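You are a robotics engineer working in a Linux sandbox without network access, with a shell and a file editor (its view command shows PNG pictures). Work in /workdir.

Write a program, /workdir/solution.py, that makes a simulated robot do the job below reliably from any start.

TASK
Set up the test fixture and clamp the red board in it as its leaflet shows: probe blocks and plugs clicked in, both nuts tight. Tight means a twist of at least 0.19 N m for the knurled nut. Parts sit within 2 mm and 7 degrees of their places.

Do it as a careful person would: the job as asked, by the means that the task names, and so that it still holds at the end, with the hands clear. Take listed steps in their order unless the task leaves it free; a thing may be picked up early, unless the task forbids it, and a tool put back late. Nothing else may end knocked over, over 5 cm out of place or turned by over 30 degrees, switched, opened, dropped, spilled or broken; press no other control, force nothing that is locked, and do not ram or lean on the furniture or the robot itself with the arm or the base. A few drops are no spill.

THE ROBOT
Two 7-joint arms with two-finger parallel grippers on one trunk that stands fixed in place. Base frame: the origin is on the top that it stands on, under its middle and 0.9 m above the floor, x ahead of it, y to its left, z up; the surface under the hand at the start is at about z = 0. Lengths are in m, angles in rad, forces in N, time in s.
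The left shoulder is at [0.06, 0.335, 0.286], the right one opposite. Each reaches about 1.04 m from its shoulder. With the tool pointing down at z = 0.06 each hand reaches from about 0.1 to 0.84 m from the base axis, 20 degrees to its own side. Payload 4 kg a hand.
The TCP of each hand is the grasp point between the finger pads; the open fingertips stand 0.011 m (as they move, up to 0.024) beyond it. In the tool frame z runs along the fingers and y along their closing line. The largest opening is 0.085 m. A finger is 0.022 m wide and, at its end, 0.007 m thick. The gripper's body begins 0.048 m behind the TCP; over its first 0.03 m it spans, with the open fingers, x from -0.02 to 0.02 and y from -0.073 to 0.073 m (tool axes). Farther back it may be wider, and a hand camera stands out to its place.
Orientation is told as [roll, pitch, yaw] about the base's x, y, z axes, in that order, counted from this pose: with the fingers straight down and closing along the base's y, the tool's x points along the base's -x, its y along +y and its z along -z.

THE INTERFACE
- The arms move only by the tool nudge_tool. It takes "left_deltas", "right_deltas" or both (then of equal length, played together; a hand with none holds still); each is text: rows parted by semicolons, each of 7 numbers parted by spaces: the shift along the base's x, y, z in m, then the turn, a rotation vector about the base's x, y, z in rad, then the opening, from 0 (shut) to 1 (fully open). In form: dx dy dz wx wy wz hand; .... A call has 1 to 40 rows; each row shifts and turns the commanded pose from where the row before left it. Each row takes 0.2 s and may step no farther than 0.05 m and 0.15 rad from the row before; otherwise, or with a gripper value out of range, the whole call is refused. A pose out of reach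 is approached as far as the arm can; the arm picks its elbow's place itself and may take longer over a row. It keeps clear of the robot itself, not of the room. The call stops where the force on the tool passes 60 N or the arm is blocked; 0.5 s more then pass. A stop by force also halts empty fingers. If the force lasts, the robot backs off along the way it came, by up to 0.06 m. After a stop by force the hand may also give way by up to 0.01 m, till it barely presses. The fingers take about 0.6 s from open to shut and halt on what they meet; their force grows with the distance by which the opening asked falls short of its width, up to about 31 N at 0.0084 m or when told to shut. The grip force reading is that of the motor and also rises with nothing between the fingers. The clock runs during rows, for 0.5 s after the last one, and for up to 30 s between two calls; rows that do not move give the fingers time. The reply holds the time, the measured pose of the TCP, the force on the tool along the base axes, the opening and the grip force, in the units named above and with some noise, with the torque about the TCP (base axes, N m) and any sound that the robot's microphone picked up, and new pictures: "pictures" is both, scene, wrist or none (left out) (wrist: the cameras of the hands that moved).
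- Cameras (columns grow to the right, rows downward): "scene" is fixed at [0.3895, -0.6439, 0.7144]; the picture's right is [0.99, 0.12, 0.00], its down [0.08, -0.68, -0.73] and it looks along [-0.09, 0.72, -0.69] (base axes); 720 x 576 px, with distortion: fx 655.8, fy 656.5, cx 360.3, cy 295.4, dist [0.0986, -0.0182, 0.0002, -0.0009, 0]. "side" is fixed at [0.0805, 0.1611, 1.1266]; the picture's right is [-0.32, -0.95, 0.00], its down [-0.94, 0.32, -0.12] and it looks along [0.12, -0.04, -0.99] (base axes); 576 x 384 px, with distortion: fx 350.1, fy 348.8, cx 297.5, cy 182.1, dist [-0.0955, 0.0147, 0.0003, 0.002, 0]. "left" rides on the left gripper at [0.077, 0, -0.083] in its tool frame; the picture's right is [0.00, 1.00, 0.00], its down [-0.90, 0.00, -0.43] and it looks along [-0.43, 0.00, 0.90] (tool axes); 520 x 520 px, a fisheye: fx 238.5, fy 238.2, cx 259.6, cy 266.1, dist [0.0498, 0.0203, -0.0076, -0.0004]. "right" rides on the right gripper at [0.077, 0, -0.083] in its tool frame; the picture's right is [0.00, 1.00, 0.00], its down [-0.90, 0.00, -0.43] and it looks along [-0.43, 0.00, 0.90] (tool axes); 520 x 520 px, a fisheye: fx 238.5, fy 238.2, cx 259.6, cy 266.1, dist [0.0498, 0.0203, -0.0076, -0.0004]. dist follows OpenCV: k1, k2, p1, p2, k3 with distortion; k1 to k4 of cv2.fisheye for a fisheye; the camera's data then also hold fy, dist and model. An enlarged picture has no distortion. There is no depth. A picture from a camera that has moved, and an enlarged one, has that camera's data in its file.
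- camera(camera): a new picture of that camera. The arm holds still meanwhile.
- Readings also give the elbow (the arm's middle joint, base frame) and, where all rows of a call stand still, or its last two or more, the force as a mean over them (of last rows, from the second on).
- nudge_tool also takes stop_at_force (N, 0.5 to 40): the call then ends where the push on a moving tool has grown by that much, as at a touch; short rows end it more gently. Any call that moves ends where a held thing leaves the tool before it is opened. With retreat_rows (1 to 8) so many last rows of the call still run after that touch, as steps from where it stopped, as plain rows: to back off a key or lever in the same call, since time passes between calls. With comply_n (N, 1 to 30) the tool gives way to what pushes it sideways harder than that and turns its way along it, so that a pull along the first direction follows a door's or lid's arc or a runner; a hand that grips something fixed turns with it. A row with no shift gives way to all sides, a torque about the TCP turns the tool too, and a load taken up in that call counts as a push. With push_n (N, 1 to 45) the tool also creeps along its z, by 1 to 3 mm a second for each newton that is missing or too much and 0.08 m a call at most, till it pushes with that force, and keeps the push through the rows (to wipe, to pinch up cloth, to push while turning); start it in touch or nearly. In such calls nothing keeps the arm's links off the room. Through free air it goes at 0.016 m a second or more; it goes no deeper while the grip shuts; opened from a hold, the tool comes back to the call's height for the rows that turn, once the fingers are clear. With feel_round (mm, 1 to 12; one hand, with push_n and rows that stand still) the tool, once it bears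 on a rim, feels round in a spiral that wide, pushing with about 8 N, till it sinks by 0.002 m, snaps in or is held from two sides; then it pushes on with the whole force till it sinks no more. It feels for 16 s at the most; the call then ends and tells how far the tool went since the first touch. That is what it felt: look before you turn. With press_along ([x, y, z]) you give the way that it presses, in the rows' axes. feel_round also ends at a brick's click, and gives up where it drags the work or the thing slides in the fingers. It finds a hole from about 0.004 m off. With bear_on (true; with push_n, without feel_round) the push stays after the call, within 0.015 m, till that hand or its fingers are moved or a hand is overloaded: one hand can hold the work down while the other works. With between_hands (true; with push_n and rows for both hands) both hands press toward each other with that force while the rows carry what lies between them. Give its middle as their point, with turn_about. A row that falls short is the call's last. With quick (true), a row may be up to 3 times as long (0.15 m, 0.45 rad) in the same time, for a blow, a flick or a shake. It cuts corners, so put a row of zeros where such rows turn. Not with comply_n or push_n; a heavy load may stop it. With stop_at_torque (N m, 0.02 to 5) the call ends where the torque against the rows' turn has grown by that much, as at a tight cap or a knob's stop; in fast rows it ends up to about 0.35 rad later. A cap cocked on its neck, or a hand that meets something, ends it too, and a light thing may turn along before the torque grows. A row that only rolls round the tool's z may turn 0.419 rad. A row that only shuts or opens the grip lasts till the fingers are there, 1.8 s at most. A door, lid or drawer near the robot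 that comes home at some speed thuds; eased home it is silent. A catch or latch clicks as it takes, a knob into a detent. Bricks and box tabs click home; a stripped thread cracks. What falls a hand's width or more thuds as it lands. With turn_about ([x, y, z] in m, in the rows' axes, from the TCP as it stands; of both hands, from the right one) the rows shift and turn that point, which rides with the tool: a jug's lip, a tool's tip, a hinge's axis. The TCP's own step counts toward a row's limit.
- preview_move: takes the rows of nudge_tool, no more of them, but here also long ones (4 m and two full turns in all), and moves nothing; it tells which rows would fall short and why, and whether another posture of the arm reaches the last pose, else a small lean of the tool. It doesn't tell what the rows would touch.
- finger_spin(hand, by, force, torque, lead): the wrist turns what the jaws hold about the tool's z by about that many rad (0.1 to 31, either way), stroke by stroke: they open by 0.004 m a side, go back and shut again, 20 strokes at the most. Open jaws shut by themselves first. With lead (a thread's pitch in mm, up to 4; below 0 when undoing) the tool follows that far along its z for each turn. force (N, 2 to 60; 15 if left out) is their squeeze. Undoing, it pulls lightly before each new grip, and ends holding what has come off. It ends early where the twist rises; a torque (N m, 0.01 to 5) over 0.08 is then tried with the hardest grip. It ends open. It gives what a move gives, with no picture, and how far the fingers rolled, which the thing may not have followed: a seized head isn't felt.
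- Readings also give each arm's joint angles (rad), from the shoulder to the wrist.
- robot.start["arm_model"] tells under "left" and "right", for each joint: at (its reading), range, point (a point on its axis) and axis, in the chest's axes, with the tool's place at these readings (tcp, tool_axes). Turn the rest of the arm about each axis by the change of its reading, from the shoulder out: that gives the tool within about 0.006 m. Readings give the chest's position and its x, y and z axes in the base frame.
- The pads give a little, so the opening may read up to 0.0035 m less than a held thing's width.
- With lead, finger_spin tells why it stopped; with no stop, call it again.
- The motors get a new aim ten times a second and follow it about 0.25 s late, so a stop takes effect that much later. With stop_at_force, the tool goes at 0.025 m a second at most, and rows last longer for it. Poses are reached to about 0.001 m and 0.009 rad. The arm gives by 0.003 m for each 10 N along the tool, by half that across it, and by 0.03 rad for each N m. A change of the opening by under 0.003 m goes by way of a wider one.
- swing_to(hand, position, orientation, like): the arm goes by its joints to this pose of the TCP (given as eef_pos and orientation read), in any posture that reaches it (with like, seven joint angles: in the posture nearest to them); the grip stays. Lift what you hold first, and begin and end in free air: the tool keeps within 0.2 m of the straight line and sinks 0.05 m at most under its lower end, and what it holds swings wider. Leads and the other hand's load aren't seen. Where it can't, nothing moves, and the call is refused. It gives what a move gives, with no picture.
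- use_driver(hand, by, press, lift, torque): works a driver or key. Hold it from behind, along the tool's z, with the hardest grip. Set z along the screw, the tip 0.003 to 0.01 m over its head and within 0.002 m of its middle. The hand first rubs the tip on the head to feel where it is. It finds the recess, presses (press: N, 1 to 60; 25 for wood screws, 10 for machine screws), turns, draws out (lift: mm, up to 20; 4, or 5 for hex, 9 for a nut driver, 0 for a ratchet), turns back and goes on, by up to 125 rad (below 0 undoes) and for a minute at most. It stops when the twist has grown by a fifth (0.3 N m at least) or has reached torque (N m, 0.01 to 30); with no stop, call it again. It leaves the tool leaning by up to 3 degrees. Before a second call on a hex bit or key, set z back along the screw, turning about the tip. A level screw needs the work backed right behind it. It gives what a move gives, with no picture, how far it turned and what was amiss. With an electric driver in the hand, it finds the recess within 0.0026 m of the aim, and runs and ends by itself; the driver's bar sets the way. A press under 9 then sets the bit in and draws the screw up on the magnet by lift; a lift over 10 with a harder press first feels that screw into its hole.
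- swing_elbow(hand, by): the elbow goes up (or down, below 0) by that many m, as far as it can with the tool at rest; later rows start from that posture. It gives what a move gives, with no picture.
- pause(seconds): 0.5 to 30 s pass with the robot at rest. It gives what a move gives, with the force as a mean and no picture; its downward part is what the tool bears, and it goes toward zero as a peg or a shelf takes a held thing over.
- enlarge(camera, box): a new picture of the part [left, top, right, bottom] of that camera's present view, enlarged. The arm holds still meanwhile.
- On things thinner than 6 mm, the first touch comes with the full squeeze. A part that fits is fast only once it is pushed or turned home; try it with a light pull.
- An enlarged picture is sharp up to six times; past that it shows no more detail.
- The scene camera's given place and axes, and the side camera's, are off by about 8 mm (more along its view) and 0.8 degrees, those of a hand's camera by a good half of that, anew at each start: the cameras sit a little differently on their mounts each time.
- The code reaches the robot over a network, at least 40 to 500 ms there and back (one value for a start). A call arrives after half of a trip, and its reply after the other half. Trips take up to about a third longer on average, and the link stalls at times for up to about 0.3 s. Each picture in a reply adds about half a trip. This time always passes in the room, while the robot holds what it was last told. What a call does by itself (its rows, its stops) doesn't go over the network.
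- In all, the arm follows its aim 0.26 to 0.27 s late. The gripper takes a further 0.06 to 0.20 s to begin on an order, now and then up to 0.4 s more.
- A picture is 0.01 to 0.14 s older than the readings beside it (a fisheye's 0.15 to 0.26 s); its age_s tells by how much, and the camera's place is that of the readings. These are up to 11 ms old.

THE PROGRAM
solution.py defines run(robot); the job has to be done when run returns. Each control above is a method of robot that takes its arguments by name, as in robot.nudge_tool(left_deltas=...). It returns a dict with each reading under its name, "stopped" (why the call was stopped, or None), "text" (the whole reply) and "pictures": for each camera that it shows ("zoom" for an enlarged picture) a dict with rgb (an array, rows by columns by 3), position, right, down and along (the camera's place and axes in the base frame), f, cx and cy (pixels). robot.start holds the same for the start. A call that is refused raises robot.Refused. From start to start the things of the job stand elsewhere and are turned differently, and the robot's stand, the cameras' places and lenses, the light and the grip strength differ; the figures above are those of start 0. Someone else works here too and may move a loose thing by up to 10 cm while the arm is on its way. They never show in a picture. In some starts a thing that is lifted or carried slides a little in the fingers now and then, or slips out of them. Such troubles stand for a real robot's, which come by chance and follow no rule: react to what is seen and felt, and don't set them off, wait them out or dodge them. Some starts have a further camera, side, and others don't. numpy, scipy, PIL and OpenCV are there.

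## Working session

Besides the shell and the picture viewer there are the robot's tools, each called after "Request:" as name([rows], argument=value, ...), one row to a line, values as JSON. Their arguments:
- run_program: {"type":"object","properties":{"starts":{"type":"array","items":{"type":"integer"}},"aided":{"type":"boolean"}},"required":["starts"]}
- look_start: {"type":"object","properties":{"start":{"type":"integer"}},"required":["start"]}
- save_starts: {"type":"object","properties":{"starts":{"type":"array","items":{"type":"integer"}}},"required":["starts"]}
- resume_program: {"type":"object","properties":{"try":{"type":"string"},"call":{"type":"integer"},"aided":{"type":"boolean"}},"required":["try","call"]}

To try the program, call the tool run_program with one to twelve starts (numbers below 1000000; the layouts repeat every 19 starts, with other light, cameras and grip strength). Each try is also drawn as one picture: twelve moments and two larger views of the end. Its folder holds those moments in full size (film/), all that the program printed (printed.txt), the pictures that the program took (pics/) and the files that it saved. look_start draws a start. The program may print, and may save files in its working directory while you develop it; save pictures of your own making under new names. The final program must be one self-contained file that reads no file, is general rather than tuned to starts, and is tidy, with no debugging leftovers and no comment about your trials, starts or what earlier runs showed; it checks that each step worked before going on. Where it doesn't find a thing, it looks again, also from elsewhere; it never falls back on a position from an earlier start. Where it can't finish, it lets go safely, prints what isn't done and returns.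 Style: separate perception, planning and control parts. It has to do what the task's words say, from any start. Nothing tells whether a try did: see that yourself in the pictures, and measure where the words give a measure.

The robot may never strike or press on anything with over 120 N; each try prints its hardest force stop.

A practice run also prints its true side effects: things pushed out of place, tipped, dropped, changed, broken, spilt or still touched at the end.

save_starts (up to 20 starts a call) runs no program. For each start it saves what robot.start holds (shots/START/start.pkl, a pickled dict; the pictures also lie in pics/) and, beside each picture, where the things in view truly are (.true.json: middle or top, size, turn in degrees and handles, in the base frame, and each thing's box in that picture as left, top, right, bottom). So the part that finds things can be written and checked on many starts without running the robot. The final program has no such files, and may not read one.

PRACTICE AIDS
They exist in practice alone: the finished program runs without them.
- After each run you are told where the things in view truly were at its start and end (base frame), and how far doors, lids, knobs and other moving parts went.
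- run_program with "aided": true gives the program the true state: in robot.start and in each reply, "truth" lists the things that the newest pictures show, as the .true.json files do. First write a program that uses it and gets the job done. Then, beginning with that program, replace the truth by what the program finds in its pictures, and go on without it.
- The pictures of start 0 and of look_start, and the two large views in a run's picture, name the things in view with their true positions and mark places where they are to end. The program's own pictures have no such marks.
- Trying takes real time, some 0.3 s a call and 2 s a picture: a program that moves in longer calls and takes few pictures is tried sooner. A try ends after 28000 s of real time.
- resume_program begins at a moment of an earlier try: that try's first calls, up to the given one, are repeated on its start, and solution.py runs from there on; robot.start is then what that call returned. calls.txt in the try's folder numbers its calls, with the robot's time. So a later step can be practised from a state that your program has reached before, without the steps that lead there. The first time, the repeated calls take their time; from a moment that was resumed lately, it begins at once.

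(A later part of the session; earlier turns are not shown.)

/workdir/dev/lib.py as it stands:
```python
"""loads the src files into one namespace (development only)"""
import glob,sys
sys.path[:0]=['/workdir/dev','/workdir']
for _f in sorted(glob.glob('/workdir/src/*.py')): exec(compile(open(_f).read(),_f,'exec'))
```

Request:
run_program(starts=[48,54,21,24], aided=true)

```text
start 48: the program ran to its end; ended at 1911 s after 959 calls; force stops 0; side effects: none; picture: runs/023_start48/film.png
truly, at the start (base frame, m): test fixture middle [0.328, 0.454, 0.047], turned -90.0 degrees; locating pin middle [0.1, 0.571, 0.016], turned -128.0 degrees; support post middle [0.115, 0.531, 0.012], turned 159.0 degrees; stop sleeve middle [0.466, 0.647, 0.02], turned 95.0 degrees; locating pin middle [0.05, 0.685, 0.016], turned -166.0 degrees; support post middle [0.39, 0.771, 0.012], turned -133.0 degrees; stop sleeve middle [0.013, 0.564, 0.02], turned -29.0 degrees; sensor board middle [0.16, 0.192, 0.02], turned 79.0 degrees; pressure plate middle [0.324, 0.193, 0.026], turned -85.0 degrees; probe block middle [0.077, 0.745, 0.012], turned 162.0 degrees; probe block middle [0.443, 0.698, 0.012], turned -158.0 degrees; probe block middle [0.168, 0.428, 0.012], turned 156.0 degrees; probe block middle [-0.004, 0.614, 0.012], turned -115.0 degrees; knurled nut middle [0.403, 0.602, 0.008], turned -19.0 degrees; knurled nut middle [0.195, 0.757, 0.008], turned -50.0 degrees; coding plug middle [0.149, 0.306, 0.016], turned -93.0 degrees
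truly, at the end (base frame, m): test fixture middle [0.328, 0.454, 0.047], turned -90.0 degrees; locating pin middle [0.314, 0.51, 0.043], turned 66.0 degrees; support post middle [0.378, 0.51, 0.039], turned -167.0 degrees; stop sleeve middle [0.346, 0.546, 0.056], turned 91.0 degrees; locating pin middle [0.378, 0.398, 0.043], turned -128.0 degrees; support post middle [0.314, 0.398, 0.039], turned -56.0 degrees; stop sleeve middle [0.346, 0.362, 0.056], turned -103.0 degrees; sensor board middle [0.346, 0.454, 0.059], turned -90.0 degrees; pressure plate middle [0.346, 0.454, 0.08], turned -90.0 degrees; probe block middle [0.365, 0.478, 0.04], turned 90.0 degrees; probe block middle [0.365, 0.43, 0.04], turned 89.0 degrees; probe block middle [0.327, 0.478, 0.04], turned -90.0 degrees; probe block middle [0.327, 0.43, 0.04], turned -91.0 degrees; knurled nut middle [0.345, 0.362, 0.091], turned -71.0 degrees; knurled nut middle [0.346, 0.546, 0.091], turned -107.0 degrees; coding plug middle [0.263, 0.489, 0.044], turned -90.0 degrees
Done: the board is clamped in the fixture.

start 54: the program ran to its end; ended at 2280 s after 1035 calls; force stops 0; side effects: none; picture: runs/023_start54/film.png
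truly, at the start (base frame, m): test fixture middle [0.29, 0.192, 0.047], turned 92.0 degrees; locating pin middle [0.451, 0.263, 0.016], turned 33.0 degrees; support post middle [0.297, 0.335, 0.012], turned -74.0 degrees; stop sleeve middle [0.219, 0.367, 0.02], turned 95.0 degrees; locating pin middle [0.54, 0.511, 0.016], turned 129.0 degrees; support post middle [0.401, 0.345, 0.012], turned 104.0 degrees; stop sleeve middle [0.371, 0.58, 0.02], turned 123.0 degrees; sensor board middle [0.15, -0.128, 0.02], turned 89.0 degrees; pressure plate middle [0.497, -0.077, 0.026], turned -15.0 degrees; probe block middle [0.428, 0.307, 0.012], turned 139.0 degrees; probe block middle [0.133, 0.445, 0.012], turned 172.0 degrees; probe block middle [0.445, 0.142, 0.012], turned 34.0 degrees; probe block middle [0.585, 0.511, 0.012], turned 38.0 degrees; knurled nut middle [0.202, 0.428, 0.008], turned 4.0 degrees; knurled nut middle [0.359, 0.396, 0.021], turned 134.0 degrees; coding plug middle [0.466, 0.094, 0.016], turned 96.0 degrees
truly, at the end (base frame, m): test fixture middle [0.29, 0.192, 0.047], turned 92.0 degrees; locating pin middle [0.237, 0.246, 0.043], turned 51.0 degrees; support post middle [0.243, 0.134, 0.039], turned 34.0 degrees; stop sleeve middle [0.268, 0.283, 0.056], turned 83.0 degrees; locating pin middle [0.306, 0.137, 0.043], turned 97.0 degrees; support post middle [0.301, 0.248, 0.039], turned 174.0 degrees; stop sleeve middle [0.276, 0.099, 0.056], turned -5.0 degrees; sensor board middle [0.272, 0.192, 0.059], turned 93.0 degrees; pressure plate middle [0.272, 0.191, 0.08], turned 93.0 degrees; probe block middle [0.254, 0.166, 0.04], turned 92.0 degrees; probe block middle [0.292, 0.168, 0.04], turned 93.0 degrees; probe block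 middle [0.29, 0.216, 0.04], turned -88.0 degrees; knurled nut middle [0.268, 0.283, 0.091], turned -39.0 degrees; knurled nut middle [0.276, 0.099, 0.091], turned 19.0 degrees; coding plug middle [0.357, 0.161, 0.044], turned 93.0 degrees; loopback plug middle [0.354, 0.229, 0.044], turned -87.0 degrees
Done: the board is clamped in the fixture.

start 21: the program ran to its end; ended at 2112 s after 924 calls; force stops 0; side effects: none; picture: runs/023_start21/film.png
truly, at the start (base frame, m): test fixture middle [0.362, 0.13, 0.047], turned -90.0 degrees; locating pin middle [0.504, 0.161, 0.016], turned 56.0 degrees; support post middle [0.118, 0.378, 0.012], turned -153.0 degrees; stop sleeve middle [0.178, 0.349, 0.02], turned -22.0 degrees; locating pin middle [0.379, 0.486, 0.016], turned 55.0 degrees; support post middle [0.118, 0.228, 0.012], turned -49.0 degrees; stop sleeve middle [0.519, 0.355, 0.02], turned 39.0 degrees; sensor board middle [0.148, 0.034, 0.007], turned 173.0 degrees; pressure plate middle [0.587, -0.19, 0.026], turned -177.0 degrees; probe block middle [0.505, 0.245, 0.012], turned 163.0 degrees; probe block middle [0.115, 0.178, 0.012], turned -50.0 degrees; probe block middle [0.515, 0.302, 0.012], turned 127.0 degrees; probe block middle [0.158, 0.262, 0.012], turned 90.0 degrees; knurled nut middle [0.449, 0.462, 0.008], turned -169.0 degrees; knurled nut middle [0.169, 0.167, 0.008], turned -41.0 degrees; coding plug middle [0.159, -0.045, 0.016], turned -163.0 degrees
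truly, at the end (base frame, m): test fixture middle [0.362, 0.13, 0.047], turned -90.0 degrees; locating pin middle [0.347, 0.186, 0.043], turned 84.0 degrees; support post middle [0.348, 0.074, 0.039], turned 11.0 degrees; stop sleeve middle [0.379, 0.038, 0.056], turned -159.0 degrees; locating pin middle [0.411, 0.074, 0.043], turned -6.0 degrees; stop sleeve middle [0.38, 0.222, 0.056], turned 65.0 degrees; sensor board middle [0.379, 0.131, 0.059], turned -90.0 degrees; pressure plate middle [0.38, 0.13, 0.08], turned -90.0 degrees; probe block middle [0.399, 0.154, 0.04], turned -90.0 degrees; probe block middle [0.361, 0.154, 0.04], turned 90.0 degrees; probe block middle [0.361, 0.106, 0.04], turned 90.0 degrees; knurled nut middle [0.379, 0.038, 0.091], turned 26.0 degrees; knurled nut middle [0.38, 0.222, 0.091], turned -74.0 degrees; coding plug middle [0.296, 0.165, 0.044], turned -90.0 degrees; loopback plug middle [0.296, 0.096, 0.044], turned -90.0 degrees; clear parts box middle [0.41, -0.43, 0.06], turned -90.0 degrees
Done: the board is clamped in the fixture.

start 24: the program ran to its end; ended at 2119 s after 1222 calls; force stops 0; side effects: none; picture: runs/023_start24/film.png
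truly, at the start (base frame, m): test fixture middle [0.362, 0.23, 0.047], turned -90.0 degrees; locating pin middle [0.241, 0.267, 0.016], turned -58.0 degrees; support post middle [0.533, 0.18, 0.012], turned -172.0 degrees; stop sleeve middle [0.194, 0.301, 0.02], turned -37.0 degrees; locating pin middle [0.237, 0.347, 0.016], turned 103.0 degrees; support post middle [0.192, 0.588, 0.012], turned 79.0 degrees; stop sleeve middle [0.502, 0.222, 0.02], turned -176.0 degrees; sensor board middle [0.281, 0.002, 0.02], turned -95.0 degrees; pressure plate middle [0.455, -0.035, 0.026], turned -58.0 degrees; probe block middle [0.504, 0.322, 0.012], turned -132.0 degrees; probe block middle [0.175, 0.358, 0.012], turned -34.0 degrees; probe block middle [0.174, 0.123, 0.012], turned 137.0 degrees; probe block middle [0.546, 0.52, 0.012], turned 105.0 degrees; knurled nut middle [0.286, 0.569, 0.008], turned -169.0 degrees; knurled nut middle [0.247, 0.221, 0.008], turned -159.0 degrees; coding plug middle [0.07, 0.133, 0.016], turned -93.0 degrees
truly, at the end (base frame, m): test fixture middle [0.362, 0.23, 0.047], turned -90.0 degrees; locating pin middle [0.31, 0.254, 0.032], turned 10.0 degrees; support post middle [0.533, 0.18, 0.012], turned -172.0 degrees; stop sleeve middle [0.194, 0.301, 0.02], turned -37.0 degrees; locating pin middle [0.348, 0.286, 0.043], turned 103.0 degrees; support post middle [0.192, 0.588, 0.012], turned 79.0 degrees; stop sleeve middle [0.502, 0.222, 0.02], turned -176.0 degrees; sensor board middle [0.281, 0.002, 0.02], turned -95.0 degrees; pressure plate middle [0.455, -0.035, 0.026], turned -58.0 degrees; probe block middle [0.399, 0.254, 0.04], turned -90.0 degrees; probe block middle [0.399, 0.206, 0.04], turned -90.0 degrees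; probe block middle [0.361, 0.254, 0.04], turned 90.0 degrees; probe block middle [0.361, 0.206, 0.04], turned 90.0 degrees; knurled nut middle [0.286, 0.569, 0.008], turned -169.0 degrees; knurled nut middle [0.247, 0.221, 0.008], turned -159.0 degrees; coding plug middle [0.07, 0.133, 0.016], turned -93.0 degrees
Stopped (back locating pin: it was not found).
Not done: back locating pin, back support post, front support post, red board, left stop sleeve, right stop sleeve, pressure plate, left knurled nut, right knurled nut, purple plug, white plug.
```

```bash
cd /workdir && cat /tmp/t23_1.txt | cut -c1-220 && cat dev/show.py && grep -c DROP runs/023_*/out.txt
```

```text
8/1 rows 1563 142s
  plug[223 103]t90 FAIL L>3.1/27/63 
     #[245  80  28]->[169 129  61] [0.   0.84] ['MAST -3.11@28/43 s1.1@41', 'MAST -3.11@13/69 s1.5@19', 'MAST -2.95@16/71 s1.0@51'] 
     #[245  80  28]->[169 129  61] [0.   0.84] ['MAST -3.11@28/43 s1.1@41', 'MAST -3.11@13/69 s1.5@19', 'MAST -2.95@16/71 s1.0@51'] no clear route left hand L>2.4/27/63 
     #[186 122  28]->[169 129  55] [-0.    0.84] ['MAST -2.31@27/43 s1.0@41', 'MAST -2.29@13/69 s1.5@19', 'MAST -2.65@15/71 s1.0@50'] 
     #[186 122  28]->[169 129  55] [-0.    0.84] ['MAST -2.31@27/43 s1.0@41', 'MAST -2.29@13/69 s1.5@19', 'MAST -2.65@15/71 s1.0@50'] no clear route left hand L>2.4/27/63
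9/1 rows 1695 352s
10/1 rows 1384 288s
  sleeve[450 623]t90 L2.8/36/54 STRAIN left 1.05@2/35 [ 1.17  0.58 -0.19  1.99 -0.33]
  nut[407 566]t90 L>1.7/63/27 STRAIN left 1.07@32/36 [ 1.    1.12 -0.53  1.99  2.63] L0.8/0/0
11/1 rows 1469 188s
12/1 rows 1505 218s
  block[222 198]t180 FAIL L>0.3/18/18 L>2.1/63/27 L>3.0/63/27 
     #[210 130  67]->[184 130  71] [1.12 0.57] ['MAST -1.30@35/48 s1.1@46', 'MAST -1.28@13/67 s1.5@17', 'MAST -1.97@15/70 s1.1@51'] 
     #[210 130  67]->[184 130  71] [1.12 0.57] ['MAST -1.30@35/48 s1.1@46', 'MAST -1.28@13/67 s1.5@17', 'MAST -1.97@15/70 s1.1@51'] no clear route left hand L>3.9/63/27 
     #[210 130 117]->[184 130  71] [1.45 0.57] ['MAST -1.30@34/47 s1.1@45', 'MAST -1.24@12/66 s1.5@16', 'MAST -2.04@14/69 s1.1@50'] 
     #[210 130 117]->[184 130  71] [1.45 0.57] ['MAST -1.30@34/47 s1.1@45', 'MAST -1.24@12/66 s1.5@16', 'MAST -2.04@14/69 s1.1@50']
  nut[405  13]t90 L>1.6/9/9 R>1.3/63/27 STRAIN right 1.09@5/25 [ 1.01  0.94 -0.77  2.    2.33] R0.1/0/0
13/1 rows 1703 184s
15/1 rows 1847 161s
  plug[109 108]t180 R>0.2/9/9 L>2.4/63/27 L>3.1/63/27 STRAIN left 1.01@18/68 [ 0.48  2.41 -0.77  1.25  2.9 ] R0.4/0/0
  plug[192 -11]t90 FAIL L>2.4/27/63 
     #[197 -36  28]->[169 129  55] [0.   0.84] ['MAST -3.50@24/39 s1.0@37', 'MAST -3.49@13/70 s1.5@20', 'MAST -3.35@16/72 s1.0@51'] 
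     #[197 -36  28]->[169 129  55] [0.   0.84] ['MAST -3.50@24/39 s1.0@37', 'MAST -3.49@13/70 s1.5@20', 'MAST -3.35@16/72 s1.0@51'] no clear route left hand L>2.4/27/63 
     #[182 120  28]->[169 129  55] [-0.    0.84] ['MAST -2.58@22/39 s1.0@37', 'MAST -2.55@12/70 s1.5@20', 'MAST -3.02@15/72 s1.0@51'] 
     #[182 120  28]->[169 129  55] [-0.    0.84] ['MAST -2.58@22/39 s1.0@37', 'MAST -2.55@12/70 s1.5@20', 'MAST -3.02@15/72 s1.0@51'] no clear route left hand L>2.4/27/63
14/1 rows 1667 240s
  block[190 373]t90 FAIL L>3.3/27/63 
     #[213 377  27]->[160 149  53] [0.  1.2] ['MAST -1.20@40/50 s1.1@47', 'MAST -0.66@17/71 s1.5@21', 'MAST -1.69@20/74 s1.1@52'] 
     #[213 377  27]->[160 149  53] [0.  1.2] ['MAST -1.20@40/50 s1.1@47', 'MAST -0.66@17/71 s1.5@21', 'MAST -1.69@20/74 s1.1@52'] no clear route left hand L>3.2/27/63 
     #[551 471  27]->[160 149  53] [-0.   1.2] ['MAST -3.46@39/50 s1.0@48', 'MAST -3.27@20/74 s1.5@24', 'MAST -3.42@22/76 s1.3@5'] 
     #[551 471  27]->[160 149  53] [-0.   1.2] ['HAND_BULK -3.52@22/50 s1.0@48', 'MAST -3.27@20/74 s1.5@24', 'MAST -3.42@22/76 s1.3@5'] no clear route left hand L>3.2/27/63
  block[209 381]t180 FAIL R>0.3/9/9 L>3.5/27/63 
     #[520  95  28]->[163 149  51] [0.14 1.2 ] ['MAST -3.52@26/38 s1.1@36', 'MAST -3.35@15/71 s1.5@22', 'MAST -3.51@18/74 s1.2@52'] 
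     #[520  95  28]->[163 149  51] [0.14 1.2 ] ['MAST -3.52@26/38 s1.1@36', 'MAST -3.35@15/71 s1.5@22', 'MAST -3.51@18/74 s1.2@52'] no clear route left hand L>3.5/27/63 
     #[180 135  28]->[163 149  51] [0.14 1.2 ] ['MAST -2.21@19/38 s1.1@36', 'MAST -2.18@11/70 s1.5@21', 'MAST -3.19@15/73 s1.2@51'] 
     #[180 135  28]->[163 149  51] [0.14 1.2 ] ['MAST -2.21@19/38 s1.1@36', 'MAST -2.18@11/70 s1.5@21', 'MAST -3.19@15/73 s1.2@51'] no clear route left hand
  plug[230  26]t90 L>3.2/36/54 no clear route left hand L>2.2/54/36 R0.4/0/0
17/1 rows 1624 266s
16/1 rows 1598 274s
18/1 rows 1779 370s
  block[268 564]t90 L>1.6/9/9 L3.5/63/27 STRAIN left 1.10@1/30 [ 0.89  2.43 -1.73  1.12 -2.94]
  plug[201  16]t90 L>1.9/9/9 
     #[373 594 300]->[182 -57  95] [1.68 1.07] ['BIN -0.32@18/21 s0.0@0', 'HAND_BULK 0.18@16/23 s0.0@0', 'HAND_BULK -0.26@16/25 s0.0@20'] 
     #[373 594 300]->[182 -57  95] [1.68 1.07] ['BIN -0.32@18/21 s0.0@0', 'HAND_BULK 0.18@16/23 s0.0@0', 'HAND_BULK -0.26@16/25 s0.0@20'] no clear route left hand L>1.9/9/9 R>2.4/45/45 L1.3/18/18
  plug[150 344]t180 R>4.6/27/27 L>4.3/27/63 STRAIN left 1.03@1/2 [ 1.32  0.9  -0.3   1.99  2.87] R>2.8/54/36 R0.9/18/18
"""compact view of a try's log: show.py <folder glob> [from call] [to call] | odd"""
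import sys,re,glob
def tidy(l):
    l=l.replace('array','').replace('-0. ','0 ').replace(' 0. ',' 0 ')
    l=re.sub(r"\{'push_n': ([\d.]+), 'press_along': \[0, 0, -1\](?:, 'feel_round': (\d))?\}",r'push\1 f\2',l)
    l=re.sub(r"\{'hand': '\w+', ",'{',l)
    if '-j' not in sys.argv: l=re.sub(r"\[(-?[\d.]+, ){6}-?[\d.]+\] ",'',l)
    l=re.sub(r"the (left|right) tool went since the first touch",'went',l).replace('it sank and bears again, or is held from two sides','SANK').replace('stopped in row','row').replace('nudge_ ','')
    l=re.sub(r' +',' ',l).replace('[ ','[').replace(' ]',']')
    return l.strip()[:330]
args=[a for a in sys.argv[1:] if a!='-j']
for f in sorted(glob.glob(f'/workdir/runs/{args[0]}/out.txt')):
    print('==',f.split('/')[-2]); L=open(f).read().splitlines()
    if len(args)>1 and args[1]=='odd':
        for i,l in enumerate(L):
            if re.search(r'TROUBLE|DROP|\] again|drive False|STAGE|None|Trace|Error|thud|left the tool|reach|END|crack',l) and not (i and 'calib' in L[i-1]): print(tidy(l)[:170])
    elif len(args)>1 and not args[1].isdigit():
        for l in L:
            if re.search(args[1],l): print(tidy(l))
    else:
        a,b=(int(x) for x in (args[1:]+[0,99999][len(args)-1:])[:2])
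        for l in L:
            m=re.match(r'\[(\d+) ',l)
            if not m or a<=int(m[1])<=b: print(tidy(l))
runs/023_start21/out.txt:7
runs/023_start24/out.txt:4
runs/023_start48/out.txt:9
runs/023_start54/out.txt:9
```

```bash
cd /workdir && grep -n "DROP\|TROUBLE\|SEATED\|NOTE\|PLAN" runs/023_start24/out.txt | cut -c1-190 | sed -n 1,200p | awk 'NR<75'
```

```text
2:[70 58s] NOTE steel-pin:0.46 white-post:0.28 n 17 lost []
5:[92 134s] PLAN red probe block L seat 0.24 lean 0 0 w 15.8 short 0 real 364
14:[109 164s] SEATED red probe block
15:[109 164s] PLAN yellow probe block R seat 0.58 lean 9 9 w 15.8 short 0 real 394
18:[120 186s] DROP yellow probe block 3 12 [220.3 337.  134.8]
20:[122 190s] TROUBLE the right hand was stopped on its way
21:[145 219s] NOTE yellow-block:0.54 n 1 lost []
22:[145 219s] PLAN yellow probe block R seat 0.55 lean 0 0 w 29.7 short 0 real 467
31:[164 255s] SEATED yellow probe block
32:[164 255s] PLAN blue probe block R seat 0.23 lean 0 0 w 15.8 short 0 real 507
35:[171 268s] DROP blue probe block 8 12 [332.6 241.2 170. ]
37:[173 273s] TROUBLE the right hand was stopped on its way
38:[194 296s] NOTE blue-block:0.49 n 1 lost []
39:[194 296s] PLAN blue probe block L seat 0.25 lean 1 0 w 15.8 short 0 real 562
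48:[210 319s] SEATED blue probe block
49:[210 319s] PLAN orange probe block L seat 0.22 lean 0 0 w 15.8 short 0 real 589
52:[217 331s] DROP orange probe block 5 14 [518.3 396.6 135. ]
54:[219 335s] TROUBLE the left hand was stopped on its way
55:[239 350s] NOTE orange-block:0.49 n 1 lost []
56:[239 350s] PLAN orange probe block L STAGE 0.43 lean 0 0 w 29.7 short 0 real 660
60:[252 397s] PLAN orange probe block L STAGE 2.17 lean 63 27 w 29.7 short 0 real 711
64:[264 426s] PLAN orange probe block R seat 0.23 lean 0 0 w 15.8 short 0 real 754
67:[269 438s] PLAN orange probe block R seat 0.23 lean 0 0 w 15.8 short 0 real 771
76:[285 461s] SEATED orange probe block
77:[285 461s] PLAN front locating pin R seat 0.11 lean 0 0 w 12.0 short 0 real 816
80:[293 481s] DROP front locating pin 4 7 [323.9 284.6 135. ]
81:[295 485s] TROUBLE the right hand was stopped on its way
82:[313 515s] NOTE steel-pin:0.33 n 1 lost []
83:[313 515s] PLAN front locating pin L seat 0.41 lean 20 18 w 12.0 short 0 real 913
85:[318 527s] TROUBLE it is not where it was
86:[371 586s] NOTE steel-pin:0.41 n 1 lost []
87:[371 586s] PLAN front locating pin L STAGE 2.91 lean 36 36 w 29.5 short 0 real 1174
90:[377 630s] TROUBLE the fingers met something
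91:[378 631s] PLAN front locating pin None
93:[382 668s] PLAN front locating pin R STAGE 2.21 lean 27 27 w 29.7 short 0 real 1467
95:[387 709s] TROUBLE it is not where it was
96:[412 728s] NOTE  n 0 lost ['front locating pin']
97:[412 728s] TROUBLE it was not found
98:[460 783s] NOTE steel-pin:0.32 n 1 lost []
99:[460 783s] PLAN front locating pin R seat 0.11 lean 0 0 w 12.0 short 0 real 1661
101:[465 798s] TROUBLE it is not where it was
102:[521 851s] NOTE steel-pin:0.31 n 1 lost []
103:[521 851s] PLAN front locating pin L seat 0.2 lean 9 9 w 12.0 short 0 real 1810
105:[525 870s] TROUBLE it is not where it was
106:[542 900s] NOTE steel-pin:0.36 n 1 lost []
107:[542 900s] PLAN front locating pin R STAGE 2.32 lean 27 27 w 29.5 short 0 real 1983
109:[550 946s] TROUBLE the fingers missed it
110:[552 948s] PLAN front locating pin R STAGE 1.18 lean 27 27 w 29.5 short 0 real 2055
112:[558 985s] TROUBLE it is not where it was
113:[578 1011s] NOTE  n 0 lost ['front locating pin']
114:[578 1011s] TROUBLE it was not found
115:[621 1060s] NOTE  n 0 lost ['front locating pin']
116:[621 1060s] TROUBLE it was not found
117:[669 1104s] NOTE  n 0 lost ['front locating pin']
118:[669 1104s] TROUBLE it was not found
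119:[689 1143s] NOTE steel-pin:0.29 n 1 lost []
120:[689 1143s] PLAN front locating pin R seat 0.19 lean 7 9 w 12.0 short 0 real 2411
122:[695 1161s] TROUBLE it is not where it was
123:[729 1205s] NOTE  n 0 lost ['front locating pin']
124:[729 1205s] TROUBLE it was not found
125:[777 1253s] NOTE  n 0 lost ['front locating pin']
126:[777 1253s] TROUBLE it was not found
127:[793 1281s] NOTE  n 0 lost ['front locating pin']
128:[793 1281s] TROUBLE it was not found
129:[825 1328s] NOTE  n 0 lost ['front locating pin']
130:[825 1328s] TROUBLE it was not found
131:[870 1378s] NOTE  n 0 lost ['front locating pin']
132:[870 1378s] TROUBLE it was not found
133:[886 1413s] NOTE steel-pin:0.31 n 1 lost []
134:[886 1413s] PLAN front locating pin R STAGE 3.38 lean 18 18 w 28.3 short 0 real 3139
136:[891 1450s] TROUBLE it is not where it was
137:[914 1485s] NOTE steel-pin:0.28 n 1 lost []
138:[914 1485s] PLAN front locating pin R STAGE 1.28 lean 10 9 w 29.5 short 0 real 3316
140:[919 1529s] TROUBLE it is not where it was
```

```bash
cd /workdir && python3 dev/show.py 023_start24 313 390 | cut -c1-230; python3 dev/show.py 023_start24 540 560 | cut -c1-230; cat dev/kept.py
```

```text
== 023_start24
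[313 515s] NOTE steel-pin:0.33 n 1 lost []
[313 515s] PLAN front locating pin L seat 0.41 lean 20 18 w 12.0 short 0 real 913
[318 527s] confirm v028 0.0 [19.6 10.2 -31.9] [76.6 -64.4 -60.1] at [243.5 391. 5.9] tilt 90 true?
[318 527s] TROUBLE it is not where it was
[371 586s] NOTE steel-pin:0.41 n 1 lost []
[371 586s] PLAN front locating pin L STAGE 2.91 lean 36 36 w 29.5 short 0 real 1174
[375 623s] confirm v029 0.67 [-2. -2.5 -0.7] [-0.4 0 0.5] at [308.4 251.2 30.8] tilt 87 true[2.6 0.8 1.2] t90
[377 630s] l 5 {'stop_at_force': 6} [315.6 253.4 55.9] F [1.2, -0.5, 0.0] w 0.0383 row 4 (left hand): the force on the tool changed by as much as was asked; the commanded pose now lies on the row's line, as far along as the tool g
[377 630s] TROUBLE the fingers met something
[378 631s] PLAN front locating pin None
[382 668s] confirm v030 0.72 [3.2 1.7 1.5] [-1. -0.2 -2.9] at [310.8 252.9 32.5] tilt 86 true[0.2 -0.9 -0.5] t90
[382 668s] PLAN front locating pin R STAGE 2.21 lean 27 27 w 29.7 short 0 real 1467
[387 709s] confirm v031 0.63 [-0.2 -0.1 -0.1] [-2.1 0.1 0.8] at [310.8 252.9 33.] tilt 84 true[0.2 -0.9 -1.] t90
[387 709s] TROUBLE it is not where it was
== 023_start24
[542 900s] NOTE steel-pin:0.36 n 1 lost []
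[542 900s] PLAN front locating pin R STAGE 2.32 lean 27 27 w 29.5 short 0 real 1983
[547 938s] confirm v034 0.72 [0.7 -0.8 3.5] [3.1 0 -1.6] at [311. 253.1 33.6] tilt 91 true[0 -1.1 -1.6] t90
[550 946s] TROUBLE the fingers missed it
[552 948s] PLAN front locating pin R STAGE 1.18 lean 27 27 w 29.5 short 0 real 2055
[558 985s] confirm v035 0.59 [-5. 1.9 -2.6] [1.3 -0.2 8.7] at [308.2 255.2 30.7] tilt 92 true[1.8 -1.2 1.3] t90
[558 985s] TROUBLE it is not where it was
"""loads the views that the hooks kept (development only)"""
from lib import *
import pickle,glob,re
np.set_printoptions(precision=2,suppress=True,linewidth=200)
def mm(v): return np.round(np.asarray(v)*1000,1)
def dpose(a,b): return f"{mm(a[:3,3]-b[:3,3])} {np.round(np.degrees(turn_vector(a[:3,:3]@b[:3,:3].T)),1)}"
KN={'plug':PLUG,'nut':NUT,'pin':PIN,'plate':PLATE,'block':BLOCK,'board':BOARD,'sleeve':SLEEVE,'post':POST}
KNAME={v:k for k,v in KN.items()}
def cover_shape(b,r):
    for k in KN.values():
        if len(b)==len(k.shape.boxes) and len(r)==len(k.shape.rounds) and np.allclose(b,k.shape.boxes,atol=1e-3) and np.allclose(r,k.shape.rounds,atol=1e-3): return k.shape
    if not len(b)+len(r): return Shape(panes=[(0,0,0,1,1,1)])
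    return Shape(boxes=b/MM,rounds=r/MM,pitch=50)
def unpack(d):
    g=d['given']; pic=dict(position=g[:3,3],right=g[:3,0],down=g[:3,1],along=g[:3,2],f=d['focal'][0],fy=d['focal'][1],cx=d['centre'][0],cy=d['centre'][1],rgb=cv2.imdecode(d['png'],1))
    if d['fisheye'] is not None: pic.update(model='fisheye',dist=d['fisheye'])
    v=View(pic,cover=[(cover_shape(b,r),p) for b,r,p in d['cover']],white=d['white']); v.pose=d['pose']; return v
def load(f):
    if not f.endswith('.pkl'):
        run,k=f.split(':'); f=glob.glob(f'/workdir/runs/{run.replace("_","_start")}/v{int(k):03d}_*.pkl')[0]
    d=pickle.load(open(f,'rb')); d['views']=[unpack(v) for v in d['views']]; d['file']=f
    d['tag']=f.split('/')[-2].replace('start','')+':'+f.split('/')[-1][1:4]
    if 'kind' in d: d['kind']=KN[d['kind']]
    return d
def drawn(v,items,size=400,label=''):
    im=np.clip((v.rgb/max(v.white.max(),np.percentile(v.rgb,98)))**0.75*235,0,255).astype(np.uint8); k=size/len(im); im=cv2.resize(im,(size,size),interpolation=cv2.INTER_AREA)
    for (shape,pose),c in zip(items,[(0,255,0),(255,0,255),(0,160,255)]):
        for u in Outline(v,shape,pose).pixels: cv2.circle(im,(int(((u[0]+.5)*k-.5)*16),int(((u[1]+.5)*k-.5)*16)),15,c,-1,cv2.LINE_AA,4)
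    cv2.putText(im,label,(3,14),0,0.45,(255,255,0),1,cv2.LINE_AA); return im
def sheet(ims,cols=3,name='/workdir/dev/a.png'):
    ims=list(ims)+[0*ims[0]]*(-len(ims)%cols)
    cv2.imwrite(name,np.vstack([np.hstack(ims[i:i+cols]) for i in range(0,len(ims),cols)])[...,::-1])
if __name__=='__main__':
    import sys; ims=[]
    for a in sys.argv[1:]:
        d=load(a); shape=d['kind'].shape if 'kind' in d else FIXTURE
        ims+=[drawn(v,[(shape,d['fit']),(shape,d['pose'])],label=d['tag']) for v in d['views']]
    sheet(ims)
```

```bash
cd /workdir && cat src/d_find.py src/d_search.py
```

```text
# ======================================================================================================================
# Perception: measuring the fixture and the parts
# ======================================================================================================================

LIKELY, SURE = 0.27, 0.5


class Chart:
    """A grid of places on the bench between two corners: its rows follow x and its columns y."""

    def __init__(self, low, high, pitch):
        self.low, self.high, self.pitch = np.array(low[:2]), np.array(high[:2]), pitch
        self.shape = tuple(((self.high - self.low) / pitch).astype(int) + 1)

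    def places(self, cells, level=0.0):
        flat = self.low + np.asarray(cells) * self.pitch
        return np.concatenate([flat, np.full_like(flat[..., :1], level)], -1)

    def points(self, level=0.0):
        return self.places(np.moveaxis(np.indices(self.shape), 0, -1), level)

    def raised(self, image, eye, level):
        """An image of the chart as seen from the eye, redrawn for things at this level."""
        scale, foot = eye[2] / (eye[2] - level), (eye[:2] - self.low) / self.pitch
        warp = np.c_[scale * np.eye(2), (1 - scale) * foot[::-1]]
        return cv2.warpAffine(image, warp, self.shape[::-1], flags=cv2.INTER_LINEAR | cv2.WARP_INVERSE_MAP)


def matches(hsv, colour):
    hue, tolerance, *limits = COLOURS[colour]
    within = (hsv[..., 1:] >= limits[::2]) & (hsv[..., 1:] <= limits[1::2])
    return within.all(-1) & (np.abs((hsv[..., 0] - hue + 180) % 360 - 180) <= tolerance)


def spot_fixture(views):
    """The fixture's rough pose, from the colours of its deck and its ledge, and how well they match."""
    chart = Chart((0, -0.7), (0.8, 0.95), 5 * MM)
    patch = Chart((-0.14, -0.14), (0.1401, 0.1401), chart.pitch).points()
    best = Fit(np.eye(4))
    for view in views:
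        points = chart.points(0.03)
        hsv, shown = view.colours(points), view.shows(points)
        deck, ledge = ((matches(hsv, colour) & shown).astype(np.float32) for colour in ("deck", "ledge"))
        for yaw in np.radians(np.arange(0, 360, 6)):
            x, y, _ = np.moveaxis(patch @ turn(yaw * Z), -1, 0)
            on_deck, on_ledge = (abs(x) < 0.107) & (abs(y - 0.018) < 0.058), (abs(x) < 0.11) & (abs(y + 0.063) < 0.022)
            score = (cv2.filter2D(deck, -1, (on_deck - 0.5 * ~on_deck) / on_deck.sum())
                     + cv2.filter2D(ledge, -1, on_ledge / on_ledge.sum())) / 2
            if score.max() > best.score:
                best = Fit(frame(chart.places(np.unravel_index(score.argmax(), score.shape)), turn(yaw * Z)), score.max())
    return best


def around(shape, pose, margin):
    """The corners of a level box that holds the shape with this margin."""
    points = apply(pose, shape.hull)
    return np.array(list(itertools.product(*zip(points.min(0) - margin * (X + Y), points.max(0) + margin * (X + Y)))))


def sought(views, shape, pose, steps, grain, yaws=(0,)):
    """The pose, turned by one of the yaws and shifted by one of the steps, in which the shape matches the views best."""
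    poses = [nudged(shape, pose, np.r_[0, 0, 0, 0, 0, yaw]) for yaw in yaws]
    scores = np.array([slide(views, shape, turned, steps, grain) for turned in poses])
    best, step = np.unravel_index(scores.argmax(), scores.shape)
    return shifted(poses[best], steps[step])


def overhead(wide, tiles, chart):
    """One view, as of a camera that looks straight down on the chart, from the enlarged tiles of a wide picture.

    Each tile has its own exposure, which is matched to that of the wide picture.
    """
    eye, size = wide.eye, chart.shape[::-1]
    total, weights = np.zeros((*chart.shape, 3), np.float32), np.zeros(chart.shape, np.float32)
    corners = np.array([(0.2, 0.2), (0.2, 0.8), (0.8, 0.8), (0.8, 0.2)], np.float32) * len(wide.rgb)
    spots = np.moveaxis(np.mgrid[10:len(wide.rgb):8, 10:len(wide.rgb):8], 0, -1).astype(float)
    ramp = np.minimum(np.arange(len(wide.rgb)), np.arange(len(wide.rgb))[::-1]).clip(0, 25).astype(np.float32)
    for tile in tiles:
        own, seen = tile.sample(tile.rgb, spots) + 1.0, wide.sample(wide.rgb, wide.project(eye + tile.rays(spots))) + 1.0
        bright = (seen.min(-1) >= np.percentile(seen.min(-1), 60)) & (seen.max(-1) > 0.4 * wide.white.max())
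        gain = np.median((seen / own)[bright], axis=0) if bright.any() else np.ones(3)
        cells = (tile.on_level(corners, 0)[:, :2] - chart.low) / chart.pitch
        warp = cv2.getPerspectiveTransform(corners, cells[:, ::-1].astype(np.float32))
        weight = cv2.warpPerspective(np.minimum.outer(ramp, ramp), warp, size)
        total += cv2.warpPerspective(tile.rgb * gain.astype(np.float32), warp, size) * weight[..., None]
        weights += weight
    cy, cx = (eye[:2] - chart.low) / chart.pitch
    picture = {"position": eye, "right": Y, "down": X, "along": -Z, "f": eye[2] / chart.pitch, "cx": cx, "cy": cy,
               "rgb": (total / (weights[..., None] + 1e-6)).clip(0, 255).astype(np.uint8)}
    return View(picture, cover=wide.cover, white=wide.white, filled=weights > 4)


def fit_fixture(views, pose, reach):
    """The fixture's pose on the bench: near the given one or, if it fits much better there, anywhere within reach."""
    freedom = np.array([0.002, 0.002, 0.12 * MM, 0.0005, 0.0005, 0.004 + reach])
    near = refine(views, FIXTURE, pose, freedom, 3 * MM)
    if near.score > SURE + 0.1:
        return near
    far = refine(views, FIXTURE, sought(views, FIXTURE, pose, grid(reach, reach / 8), reach / 8), freedom, 3 * MM)
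    return far if far.score > near.score + 0.08 else near


def calibrate(groups, fixture):
    """From one group of views of the fixture for each camera: how the cameras sit on their mounts, the fixture's pose,
    and how many of the views showed it."""
    def unpack(values):
        mounts = [frame(v[:3] * 4 * MM, turn(v[3:] * 0.007)) for v in values[3:].reshape(-1, 6)]
        return mounts, frame(fixture[:3, 3] * [1, 1, 0] + [*values[:2] * 0.02, 0], turn(Z * values[2] * 0.1) @ fixture[:3, :3])

    def misses(values):
        mounts, pose = unpack(values)
        return np.concatenate([values] + [o.moved(o.view.pose @ inverse(o.view.given @ mounts[k]) @ pose) * weight
                                          for k, o, weight in seen])

    values = np.zeros(3 + 6 * len(groups))
    for reach in (20 * MM, 6 * MM):
        (mounts, pose), seen = unpack(values), []
        for k, view in [(k, view) for k, group in enumerate(groups) for view in group]:
            view.pose = view.given @ mounts[k]
            start = sought([view], FIXTURE, pose, grid(reach, reach / 8), reach / 8, np.arange(-2, 3) * reach)
            fit = refine([view], FIXTURE, start, np.array([0.005, 0.005, 0.005, 0.01, 0.01, 0.03]), 4 * MM)
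            if fit.score > 0.5 and fit.count > 0.4 * len(FIXTURE.points):
                outline = Outline(view, FIXTURE, fit.pose)
                seen.append((k, outline, view.pixel_size(pose[:3, 3]) / (0.3 * MM) * np.sqrt(6 / len(outline.points))))
        values = least_squares(misses, values, loss="soft_l1", f_scale=2).x
    return (*unpack(values), len(seen))


def fit_loose(views, kind, pose, reach):
    """The pose of a loose part, starting within reach of the given one.  It is taken to lie flat if that fits as well."""
    shape, spin = kind.shape, 0 if kind.round else 0.1
    start = sought(views, shape, pose, grid(reach, 1 * MM), 1 * MM) if reach else pose
    if kind.large:
        start = refine(views, shape, start, np.array([0.005, 0.005, 0.008, 0.15, 0.15, 0.1]), 8 * MM).pose
    free = refine(views, shape, start, np.array([0.003, 0.003, 0.003, 0.1, 0.1, spin]), 2.5 * MM, pose[:3, :3])
    up = free.pose[2, :3]
    rest = unit(up * [1, 1, 0]) if kind.round and abs(up[2]) < 0.7 else np.sign(up) * (np.abs(up) == np.abs(up).max())
    flat = shape.resting(free.pose[:3, :3] @ turn_onto(rest, up), *apply(free.pose, shape.middle)[:2])
    if gap(flat, free.pose)[0] < 4 * MM:
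        flat = refine(views, shape, flat, np.array([0.002, 0.002, 0.001, 0, 0, 0.05 if rest[2] < 0.7 else spin]), 1.5 * MM)
        if flat.score > free.score - 0.08:
            return Fit(shape.resting(flat.pose[:3, :3], *apply(flat.pose, shape.middle)[:2]), flat.score, flat.count)
    return free


def lies_flat(kind, pose):
    """Whether a part rests squarely on the bench itself."""
    up = np.abs(pose[2, :3])
    return (up.max() > 0.999 or kind.round and up[2] < 0.02) and kind.level(pose) < 1 * MM


def colour_share(views, kind, colour, pose):
    """How much of a part at this pose has the colour."""
    foot, top, length, width = np.array(kind.hold) * MM
    inside = np.array(list(itertools.product((-0.28, 0, 0.28), repeat=3)))
    points = inside * [0.17, 0.09, 0] + 3 * MM * Z if kind is BOARD else kind.core + inside * [length, width, top - foot]
    points = apply(pose, points)
    found = [matches(view.colours(points), colour)[view.shows(points)] for view in views]
    return np.concatenate([[False], *found]).mean()


def placings(views, kind, rotation, seed, grain, count):
    """The (score, pose) pairs, well apart, in which a part with this rotation matches the views best near the seed."""
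    pose = frame(seed - rotation @ kind.core, rotation)
    level = kind.level(pose)
    levels = (0, TRAY * MM) if level < 0.02 else (0, level - 3 * MM, level + 3 * MM)
    flat = grid(7 * grain, grain)
    steps = np.vstack([flat + (other - level) * Z for other in levels])
    scores = slide(views[:3], kind.shape, pose, steps, grain) * (1 - 0.1 * (length_of(steps[:, :2]) / (7 * grain)) ** 2)
    for _ in range(count):
        best = scores.argmax()
        yield scores[best], shifted(pose, steps[best])
        scores[length_of(steps[:, :2] - steps[best, :2]) < 3 * grain] = 0


def recognise(views, kind, colour, seed):
    """The best fit of a part near the seed, in any of the ways in which it can lie.  Its colour counts in its score."""
    grain, spin = (3 * MM, np.pi / 24) if kind.large else (1.6 * MM, np.pi / 10)
    best = Fit(np.eye(4))
    for way in ("standing", "lying", "leaning"):
        if way == "leaning":
            rotations = [pose[:3, :3] @ turn(0.25 * side * axis) for side in SIDES for axis in (X, Y) if best.score > 0.2
                         for pose in (best.pose, best.pose @ frame(rotation=turn(np.pi * Z)))[:1 + (kind.yaws == 1)]]
        else:
            rotations = [turn(yaw * Z) @ rest for rest in (kind.rests if way == "lying" else [np.eye(3)])
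                         for yaw in np.arange(0, 6.28 / (kind.yaws if abs(rest[2, 2]) > 0.5 else 1), spin)]
        trials = [trial for rotation in rotations
                  for trial in placings(views, kind, rotation, seed, grain, 3 if len(rotations) < 3 else 1)]
        for score, pose in sorted(trials, key=lambda trial: -trial[0])[:3]:
            share = 0.5 + 0.5 * min(1, colour_share(views, kind, colour, pose) / 0.6)
            if 1.4 * score * share > max(best.score, LIKELY):
                fit = fit_loose(views, kind, pose, 0)
                best = max(best, Fit(fit.pose, fit.score * share, fit.count), key=lambda f: f.score)
        if best.score > (SURE if way == "standing" else (SURE + LIKELY) / 2):
            break
    return best


def fit_tumbled(views, kind, seed):
    """The best fit of a part that may lie at any angle near the seed, but not inside the things that cover the views."""
    grain, spin, lowest = (3 * MM, 0.17, 0.6) if kind.large else (1.8 * MM, 0.35, -1)
    heights = np.linspace(lowest, 1, 160 if kind.round else 25 if kind.large else 70)
    axes = [turn(2.4 * k * Z) @ [np.sqrt(1 - z * z), 0, z] for k, z in enumerate(heights)]
    solids = views[-1].cover + [(BENCH, np.eye(4))]
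    steps = np.vstack([grid(6 * grain, grain) + 1.5 * k * grain * Z for k in range(-3, 4)])
    free, trials = distance_from(solids, seed + steps) > 4 * MM, []
    for axis, yaw in itertools.product(axes, np.arange(0, 6.28 / kind.yaws, spin)):
        rotation = turn_onto(Z, axis) @ turn(yaw * Z)
        pose = frame(seed - rotation @ kind.core, rotation)
        scores = slide(views, kind.shape, pose, steps, grain) * free
        trials.append((scores.max(), shifted(pose, steps[scores.argmax()])))
    trials = [pose for _, pose in sorted(trials, key=lambda trial: -trial[0])
              if distance_from(solids, apply(pose, kind.shape.hull)).min() > -3 * grain]
    fits = [fit_loose(views, kind, pose, 0) for pose in trials[:20]]
    most = max([fit.count for fit in fits], default=0)
    return max(fits, key=lambda fit: fit.score * min(fit.count, 0.8 * most), default=Fit(np.eye(4)))


def confirm(views, kind, colour, pose):
    """The fit of a part in close views, where it is thought to have this pose.

    It may lie otherwise, or the other way round.  The score is nil if the last view shows that it has gone.
    """
    best = fit_loose(views, kind, pose, 8 * MM)
    if best.score < SURE:
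        best = max(best, recognise(views, kind, colour, apply(pose, kind.core)), key=lambda fit: fit.score)
    if best.score < kind.fair + 0.05 * (not lies_flat(kind, best.pose)):
        other = fit_tumbled(views, kind, apply(pose, kind.core))
        if other.score > max(best.score + 0.05, kind.fair):
            best = other
    turned = kind.reversed(best.pose)
    for start in (turned, shifted(turned, (kind.level(best.pose) - kind.level(turned)) * Z)):
        other = fit_loose(views, kind, start, 0)
        if other.outdoes(best):
            best = other
    latest = refine(views[-1:], kind.shape, best.pose, np.array([0.001, 0.001, 0, 0, 0, 0]), 2.5 * MM)
    if latest.score < LIKELY or COLOURS[colour][2] > 0.2 and colour_share(views[-1:], kind, colour, best.pose) < 0.2:
        best.score = 0.0
    return best


def fit_instead(views, kind, colour, pose):
    """The best fit of a part where a look-alike is thought to have this pose."""
    starts = pose, recognise(views, kind, colour, apply(pose, kind.core)).pose
    return max((fit_loose(views, kind, start, 0) for start in starts), key=lambda fit: fit.score)


def fit_held(view, kind, pose, tool):
    """The pose of a held part, which is thought to have this one.  It can have shifted or turned between the pads.

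    One view hardly tells how far it is along the line of sight: a large shift is rather taken for a slide downward.
    """
    def merit(fit):
        moved = apply(fit.pose, kind.core) - apply(pose, kind.core)
        doubt = min(0.2, 60 * length_of(moved[:2])) + 12 * abs(moved[2]) + 1.2 * gap(fit.pose, pose)[1]
        return fit.score * min(fit.count, near.count) * (1 - doubt)

    level = unit(tool[:3, 1] * [1, 1, 0])
    axes = np.array([np.cross(level, Z), level, Z]).T
    freedom = np.array([0.002, 0.001, 0.0001, 0.003, 0.03 if kind.large else 0.008, 0.004])
    near = refine([view], kind.shape, pose, freedom, 2.5 * MM, axes)
    if near.score > SURE + 0.05 and gap(near.pose, pose)[0] < 2 * MM:
        return near
    swings = [frame(tool[:3, 3], turn(level * swing)) @ shifted(pose, -tool[:3, 3]) for swing in np.arange(-3, 4) * 0.1]
    slides = np.outer(np.arange(-12, 13) * MM, axes[:, 0]), np.outer(np.arange(16) * MM, -Z)
    starts = [sought([view], kind.shape, swung, steps, 1 * MM) for swung in swings for steps in slides]
    return max(near, *(refine([view], kind.shape, start, freedom, 2.5 * MM, axes) for start in starts), key=merit)


def fit_seated(views, kind, seat):
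    """The fit of a part that is to be in its seat, with no score if it stands the other way round.

    It keeps the seat's height: standing too high shows as standing beside.
    """
    freedom = np.array([0.001, 0.001, 0, 0.003, 0.003, 0 if kind.round else 0.005])
    fit, other = (refine(views, kind.shape, pose, freedom, 2.5 * MM) for pose in (seat, kind.reversed(seat)))
    return Fit(fit.pose) if other.outdoes(fit) else fit


# ======================================================================================================================
# Perception: searching the bench
# ======================================================================================================================

def find_furnishings(views, middle, fixture):
    """The things that stand round the fixture, as (shape, pose) pairs."""
    found = [(FIXTURE, fixture)]
    for shape, place, stance, reach in FURNISHINGS:
        start, steps = frame(apply(middle, place), stance), grid(reach, 0.006)
        steps = steps[distance_from(found, apply(start, shape.middle) + steps) > 0.4 * np.ptp(shape.hull, axis=0)[:2].min()]
        start = sought(views, shape, start, steps, 0.006, np.arange(-9, 10) * 0.05 if shape is not SPOOL else [0])
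        fit = refine(views, shape, start, np.array([0.01, 0.01, 0.001, 0.002, 0.01, 0.05]), 0.01)
        if fit.score > LIKELY:
            found.append((shape, fit.pose))
    return found[1:] + [(LEAFLET_STAND, pose) for shape, pose in found if shape is LEAFLET]


# The order of the search: large and plainly coloured things first, so that their details are not taken for parts.
FAMILIES = [[(BOARD, "red")], [(PLATE, "dark")], [(PLUG, "purple")], [(BLOCK, "red")], [(BLOCK, "blue")],
            [(BLOCK, "orange")], [(BLOCK, "yellow"), (NUT, "yellow")], [(SLEEVE, "black")],
            [(PIN, "steel"), (POST, "white")], [(PLUG, "white")]]
PALE = FAMILIES[-2] + FAMILIES[-1]


def patchiness(mask, blur):
    """How much each place of the mask is the middle of a patch of this size, rather than of a line or a wide field."""
    smooth = cv2.GaussianBlur(mask, (0, 0), blur)
    xx, xy, yy = (cv2.Sobel(smooth, -1, *order, scale=-blur ** 2 / 4) for order in ((2, 0), (1, 1), (0, 2)))
    return (xx + yy - np.hypot(xx - yy, 2 * xy)).clip(0)


@dataclass
class Sighting:
    belief: float
    sort: tuple
    pose: np.ndarray


class Search:
    """Overhead views of a chart, searched for parts among the known things.  At the doubts none was found before."""

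    LEVELS = np.array([6, 12, 18, 24, 30, 37, 44, 52, 62, 75, 90]) * MM

    def __init__(self, views, chart, known, doubts):
        self.views, self.chart = views, Chart(chart.low, chart.high, 3 * chart.pitch)
        self.known, self.doubts = list(known), doubts
        self.layers, points, rough = [], self.chart.points(), self.chart.points()[::3, ::3]
        for view in views:
            view.cover += [(shape, pose) for shape, pose in known if shape is LEAFLET_STAND]
            weight = np.clip((0.72 - np.linalg.norm(rough - view.eye, axis=-1)) / 0.25, 0, 1) * view.shows(rough, 2 * MM)
            weight = cv2.erode(cv2.resize(weight.astype(np.float32), self.chart.shape[::-1]), np.ones((5, 5)))
            grey = cv2.GaussianBlur(np.log(view.rgb.mean(2, dtype=np.float32) + 25), (0, 0), 1.2)
            sharp = np.clip((np.abs(cv2.Laplacian(grey, -1)) - 0.003) / 0.005, 0, 1)
            hsv = view.colours(points)
            bench = cv2.blur(matches(hsv, "pale").astype(np.float32), (21, 21))
            self.layers.append((view.eye, hsv, cv2.blur(sharp, (3, 3))[::3, ::3].copy(), bench, weight))
            view.cover += known

    def seeds(self, colour, size):
        """The (vote, point) pairs, best first, at which the views agree on a patch of this colour and about this radius.

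        Pale things are told from the pale bench by their sharp edges, and the plate's dark handle by the pane round it.
        """
        window = np.ones([2 * int(size / self.chart.pitch) + 1] * 2)
        totals = np.zeros((len(self.LEVELS), *self.chart.shape, 2), np.float32)
        for eye, hsv, sharp, bench, weight in self.layers:
            mask = matches(hsv, colour).astype(np.float32)
            if colour == "pale":
                mask = np.maximum(sharp * cv2.erode(mask, np.ones((3, 3))), mask * (bench < 0.4))
            else:
                mask = cv2.morphologyEx(mask, cv2.MORPH_CLOSE, window[:len(window) // 2, :len(window) // 2])
            patches = patchiness(mask * (weight > 0), 0.75 * size / self.chart.pitch)
            ground = cv2.blur(matches(hsv, "pane").astype(np.float32), (31, 31)) if colour == "dark" else bench
            layer = np.dstack([patches * (0.3 + 0.7 * ground) * weight, weight])
            for total, level in zip(totals, self.LEVELS):
                total += self.chart.raised(layer, eye, level)
        votes = totals[..., 0] / (totals[..., 1] + 0.5) * (1 - 5 * self.LEVELS[:, None, None])
        best, levels = votes.max(0), self.LEVELS[votes.argmax(0)]
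        peaks = zip(*np.nonzero((best >= cv2.dilate(best, window)) & (best > 0.012)))
        return [(best[cell], self.chart.places(cell, levels[cell])) for cell in sorted(peaks, key=lambda cell: -best[cell])]

    def nearest(self, point, radius):
        """The views that show the point best, cut down to its surroundings."""
        views = [view for view in self.views if view.shows(point + 8 * MM * Z + grid(0.01, 0.01)).mean() > 0.6]
        return [view.around(point, radius) for view in sorted(views, key=lambda view: np.linalg.norm(view.eye - point))[:4]]

    def credit(self, fit, kind):
        """How far a fit is believed: less if it is mostly hidden, not upright, sunk in, afloat, or in doubt."""
        core, hull = apply(fit.pose, kind.core), apply(fit.pose, kind.shape.hull)
        support = min(hull[:, 2].min(), distance_from(self.known, hull).min())
        flaws = (0.04 * (tilt(fit.pose) > 0.1) + 0.08 * (support < -3.5 * MM) + 0.2 * (support > 6 * MM)
                 + 0.1 * sum(length_of(core - doubt) < 0.012 for doubt in self.doubts))
        return (fit.score * min(1, fit.count / len(kind.shape.points)) - flaws) * (distance_from(self.known, core) > 1 * MM)

    def is_free(self, seed):
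        """Whether a part can be at the seed: not in a known thing, nor over a spool, whose label looks like a part."""
        return all(distance_from([(shape, pose)], seed * [1, 1, shape is not SPOOL]) > 4 * MM
                   for shape, pose in self.known if shape not in (LARGE_TRAY, SMALL_TRAY))

    def sight(self, family, count):
        """Sightings of a family of look-alikes at the best seeds, until so many are found."""
        kind, colour = family[0]
        size = {BOARD: 0.04, PLATE: 0.018, PLUG: 0.015, BLOCK: 0.012}.get(kind, 0.009)
        seeds = self.seeds("pale" if family[0] in PALE else colour, size)
        likely, sure, least_vote = 0, 0, 0
        for vote, seed in itertools.islice(((vote, seed) for vote, seed in seeds if self.is_free(seed)), 7 + 3 * count):
            if sure >= count or likely >= count and vote < 0.5 * least_vote:
                break
            views = self.nearest(seed, 0.025 + kind.shape.reach)
            fit, sort = max(((recognise(views, *sort, seed), sort) for sort in family), key=lambda pair: pair[0].score)
            belief = self.credit(fit, sort[0])
            if belief > LIKELY:
                yield Sighting(belief, sort, fit.pose)
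                likely, sure, least_vote = likely + 1, sure + (belief > SURE), vote
                self.known += [(sort[0].shape, fit.pose)] * int(belief > (LIKELY + SURE) / 2)

    def find(self, wanted):
        """Sightings of the wanted parts, best first."""
        sightings = []
        for family in FAMILIES:
            sorts = [part.sort for part in wanted if part.sort in family]
            if sorts:
                sightings += self.sight([sort for sort in family if sort in sorts], len(sorts))
        return sorted(sightings, key=lambda sighting: -sighting.belief)
```

```bash
cd /workdir/dev && OMP_NUM_THREADS=1 python3 kept.py 023_24:29 023_24:31 023_24:34 023_24:35 && sed -n '/^class Fit/,/^def nudged/p' ../src/c_view.py
```

```text
class Fit:
    """A fitted pose, the share of the shape's edges that the pictures bear out, and how many points were in view."""
    pose: np.ndarray
    score: float = 0.0
    count: int = 0

    def outdoes(self, other):
        """Whether this fit explains clearly more of the pictures than the other one."""
        bar = max(self.score, other.score) / 2
        return self.count * (self.score - bar) - other.count * (other.score - bar) > 0.03 * max(self.count, other.count)


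def outlines(views, shape, pose):
    return [o for o in (Outline(view, shape, pose) for view in views) if len(o.points) >= 8]


def nudged(shape, pose, step):
```

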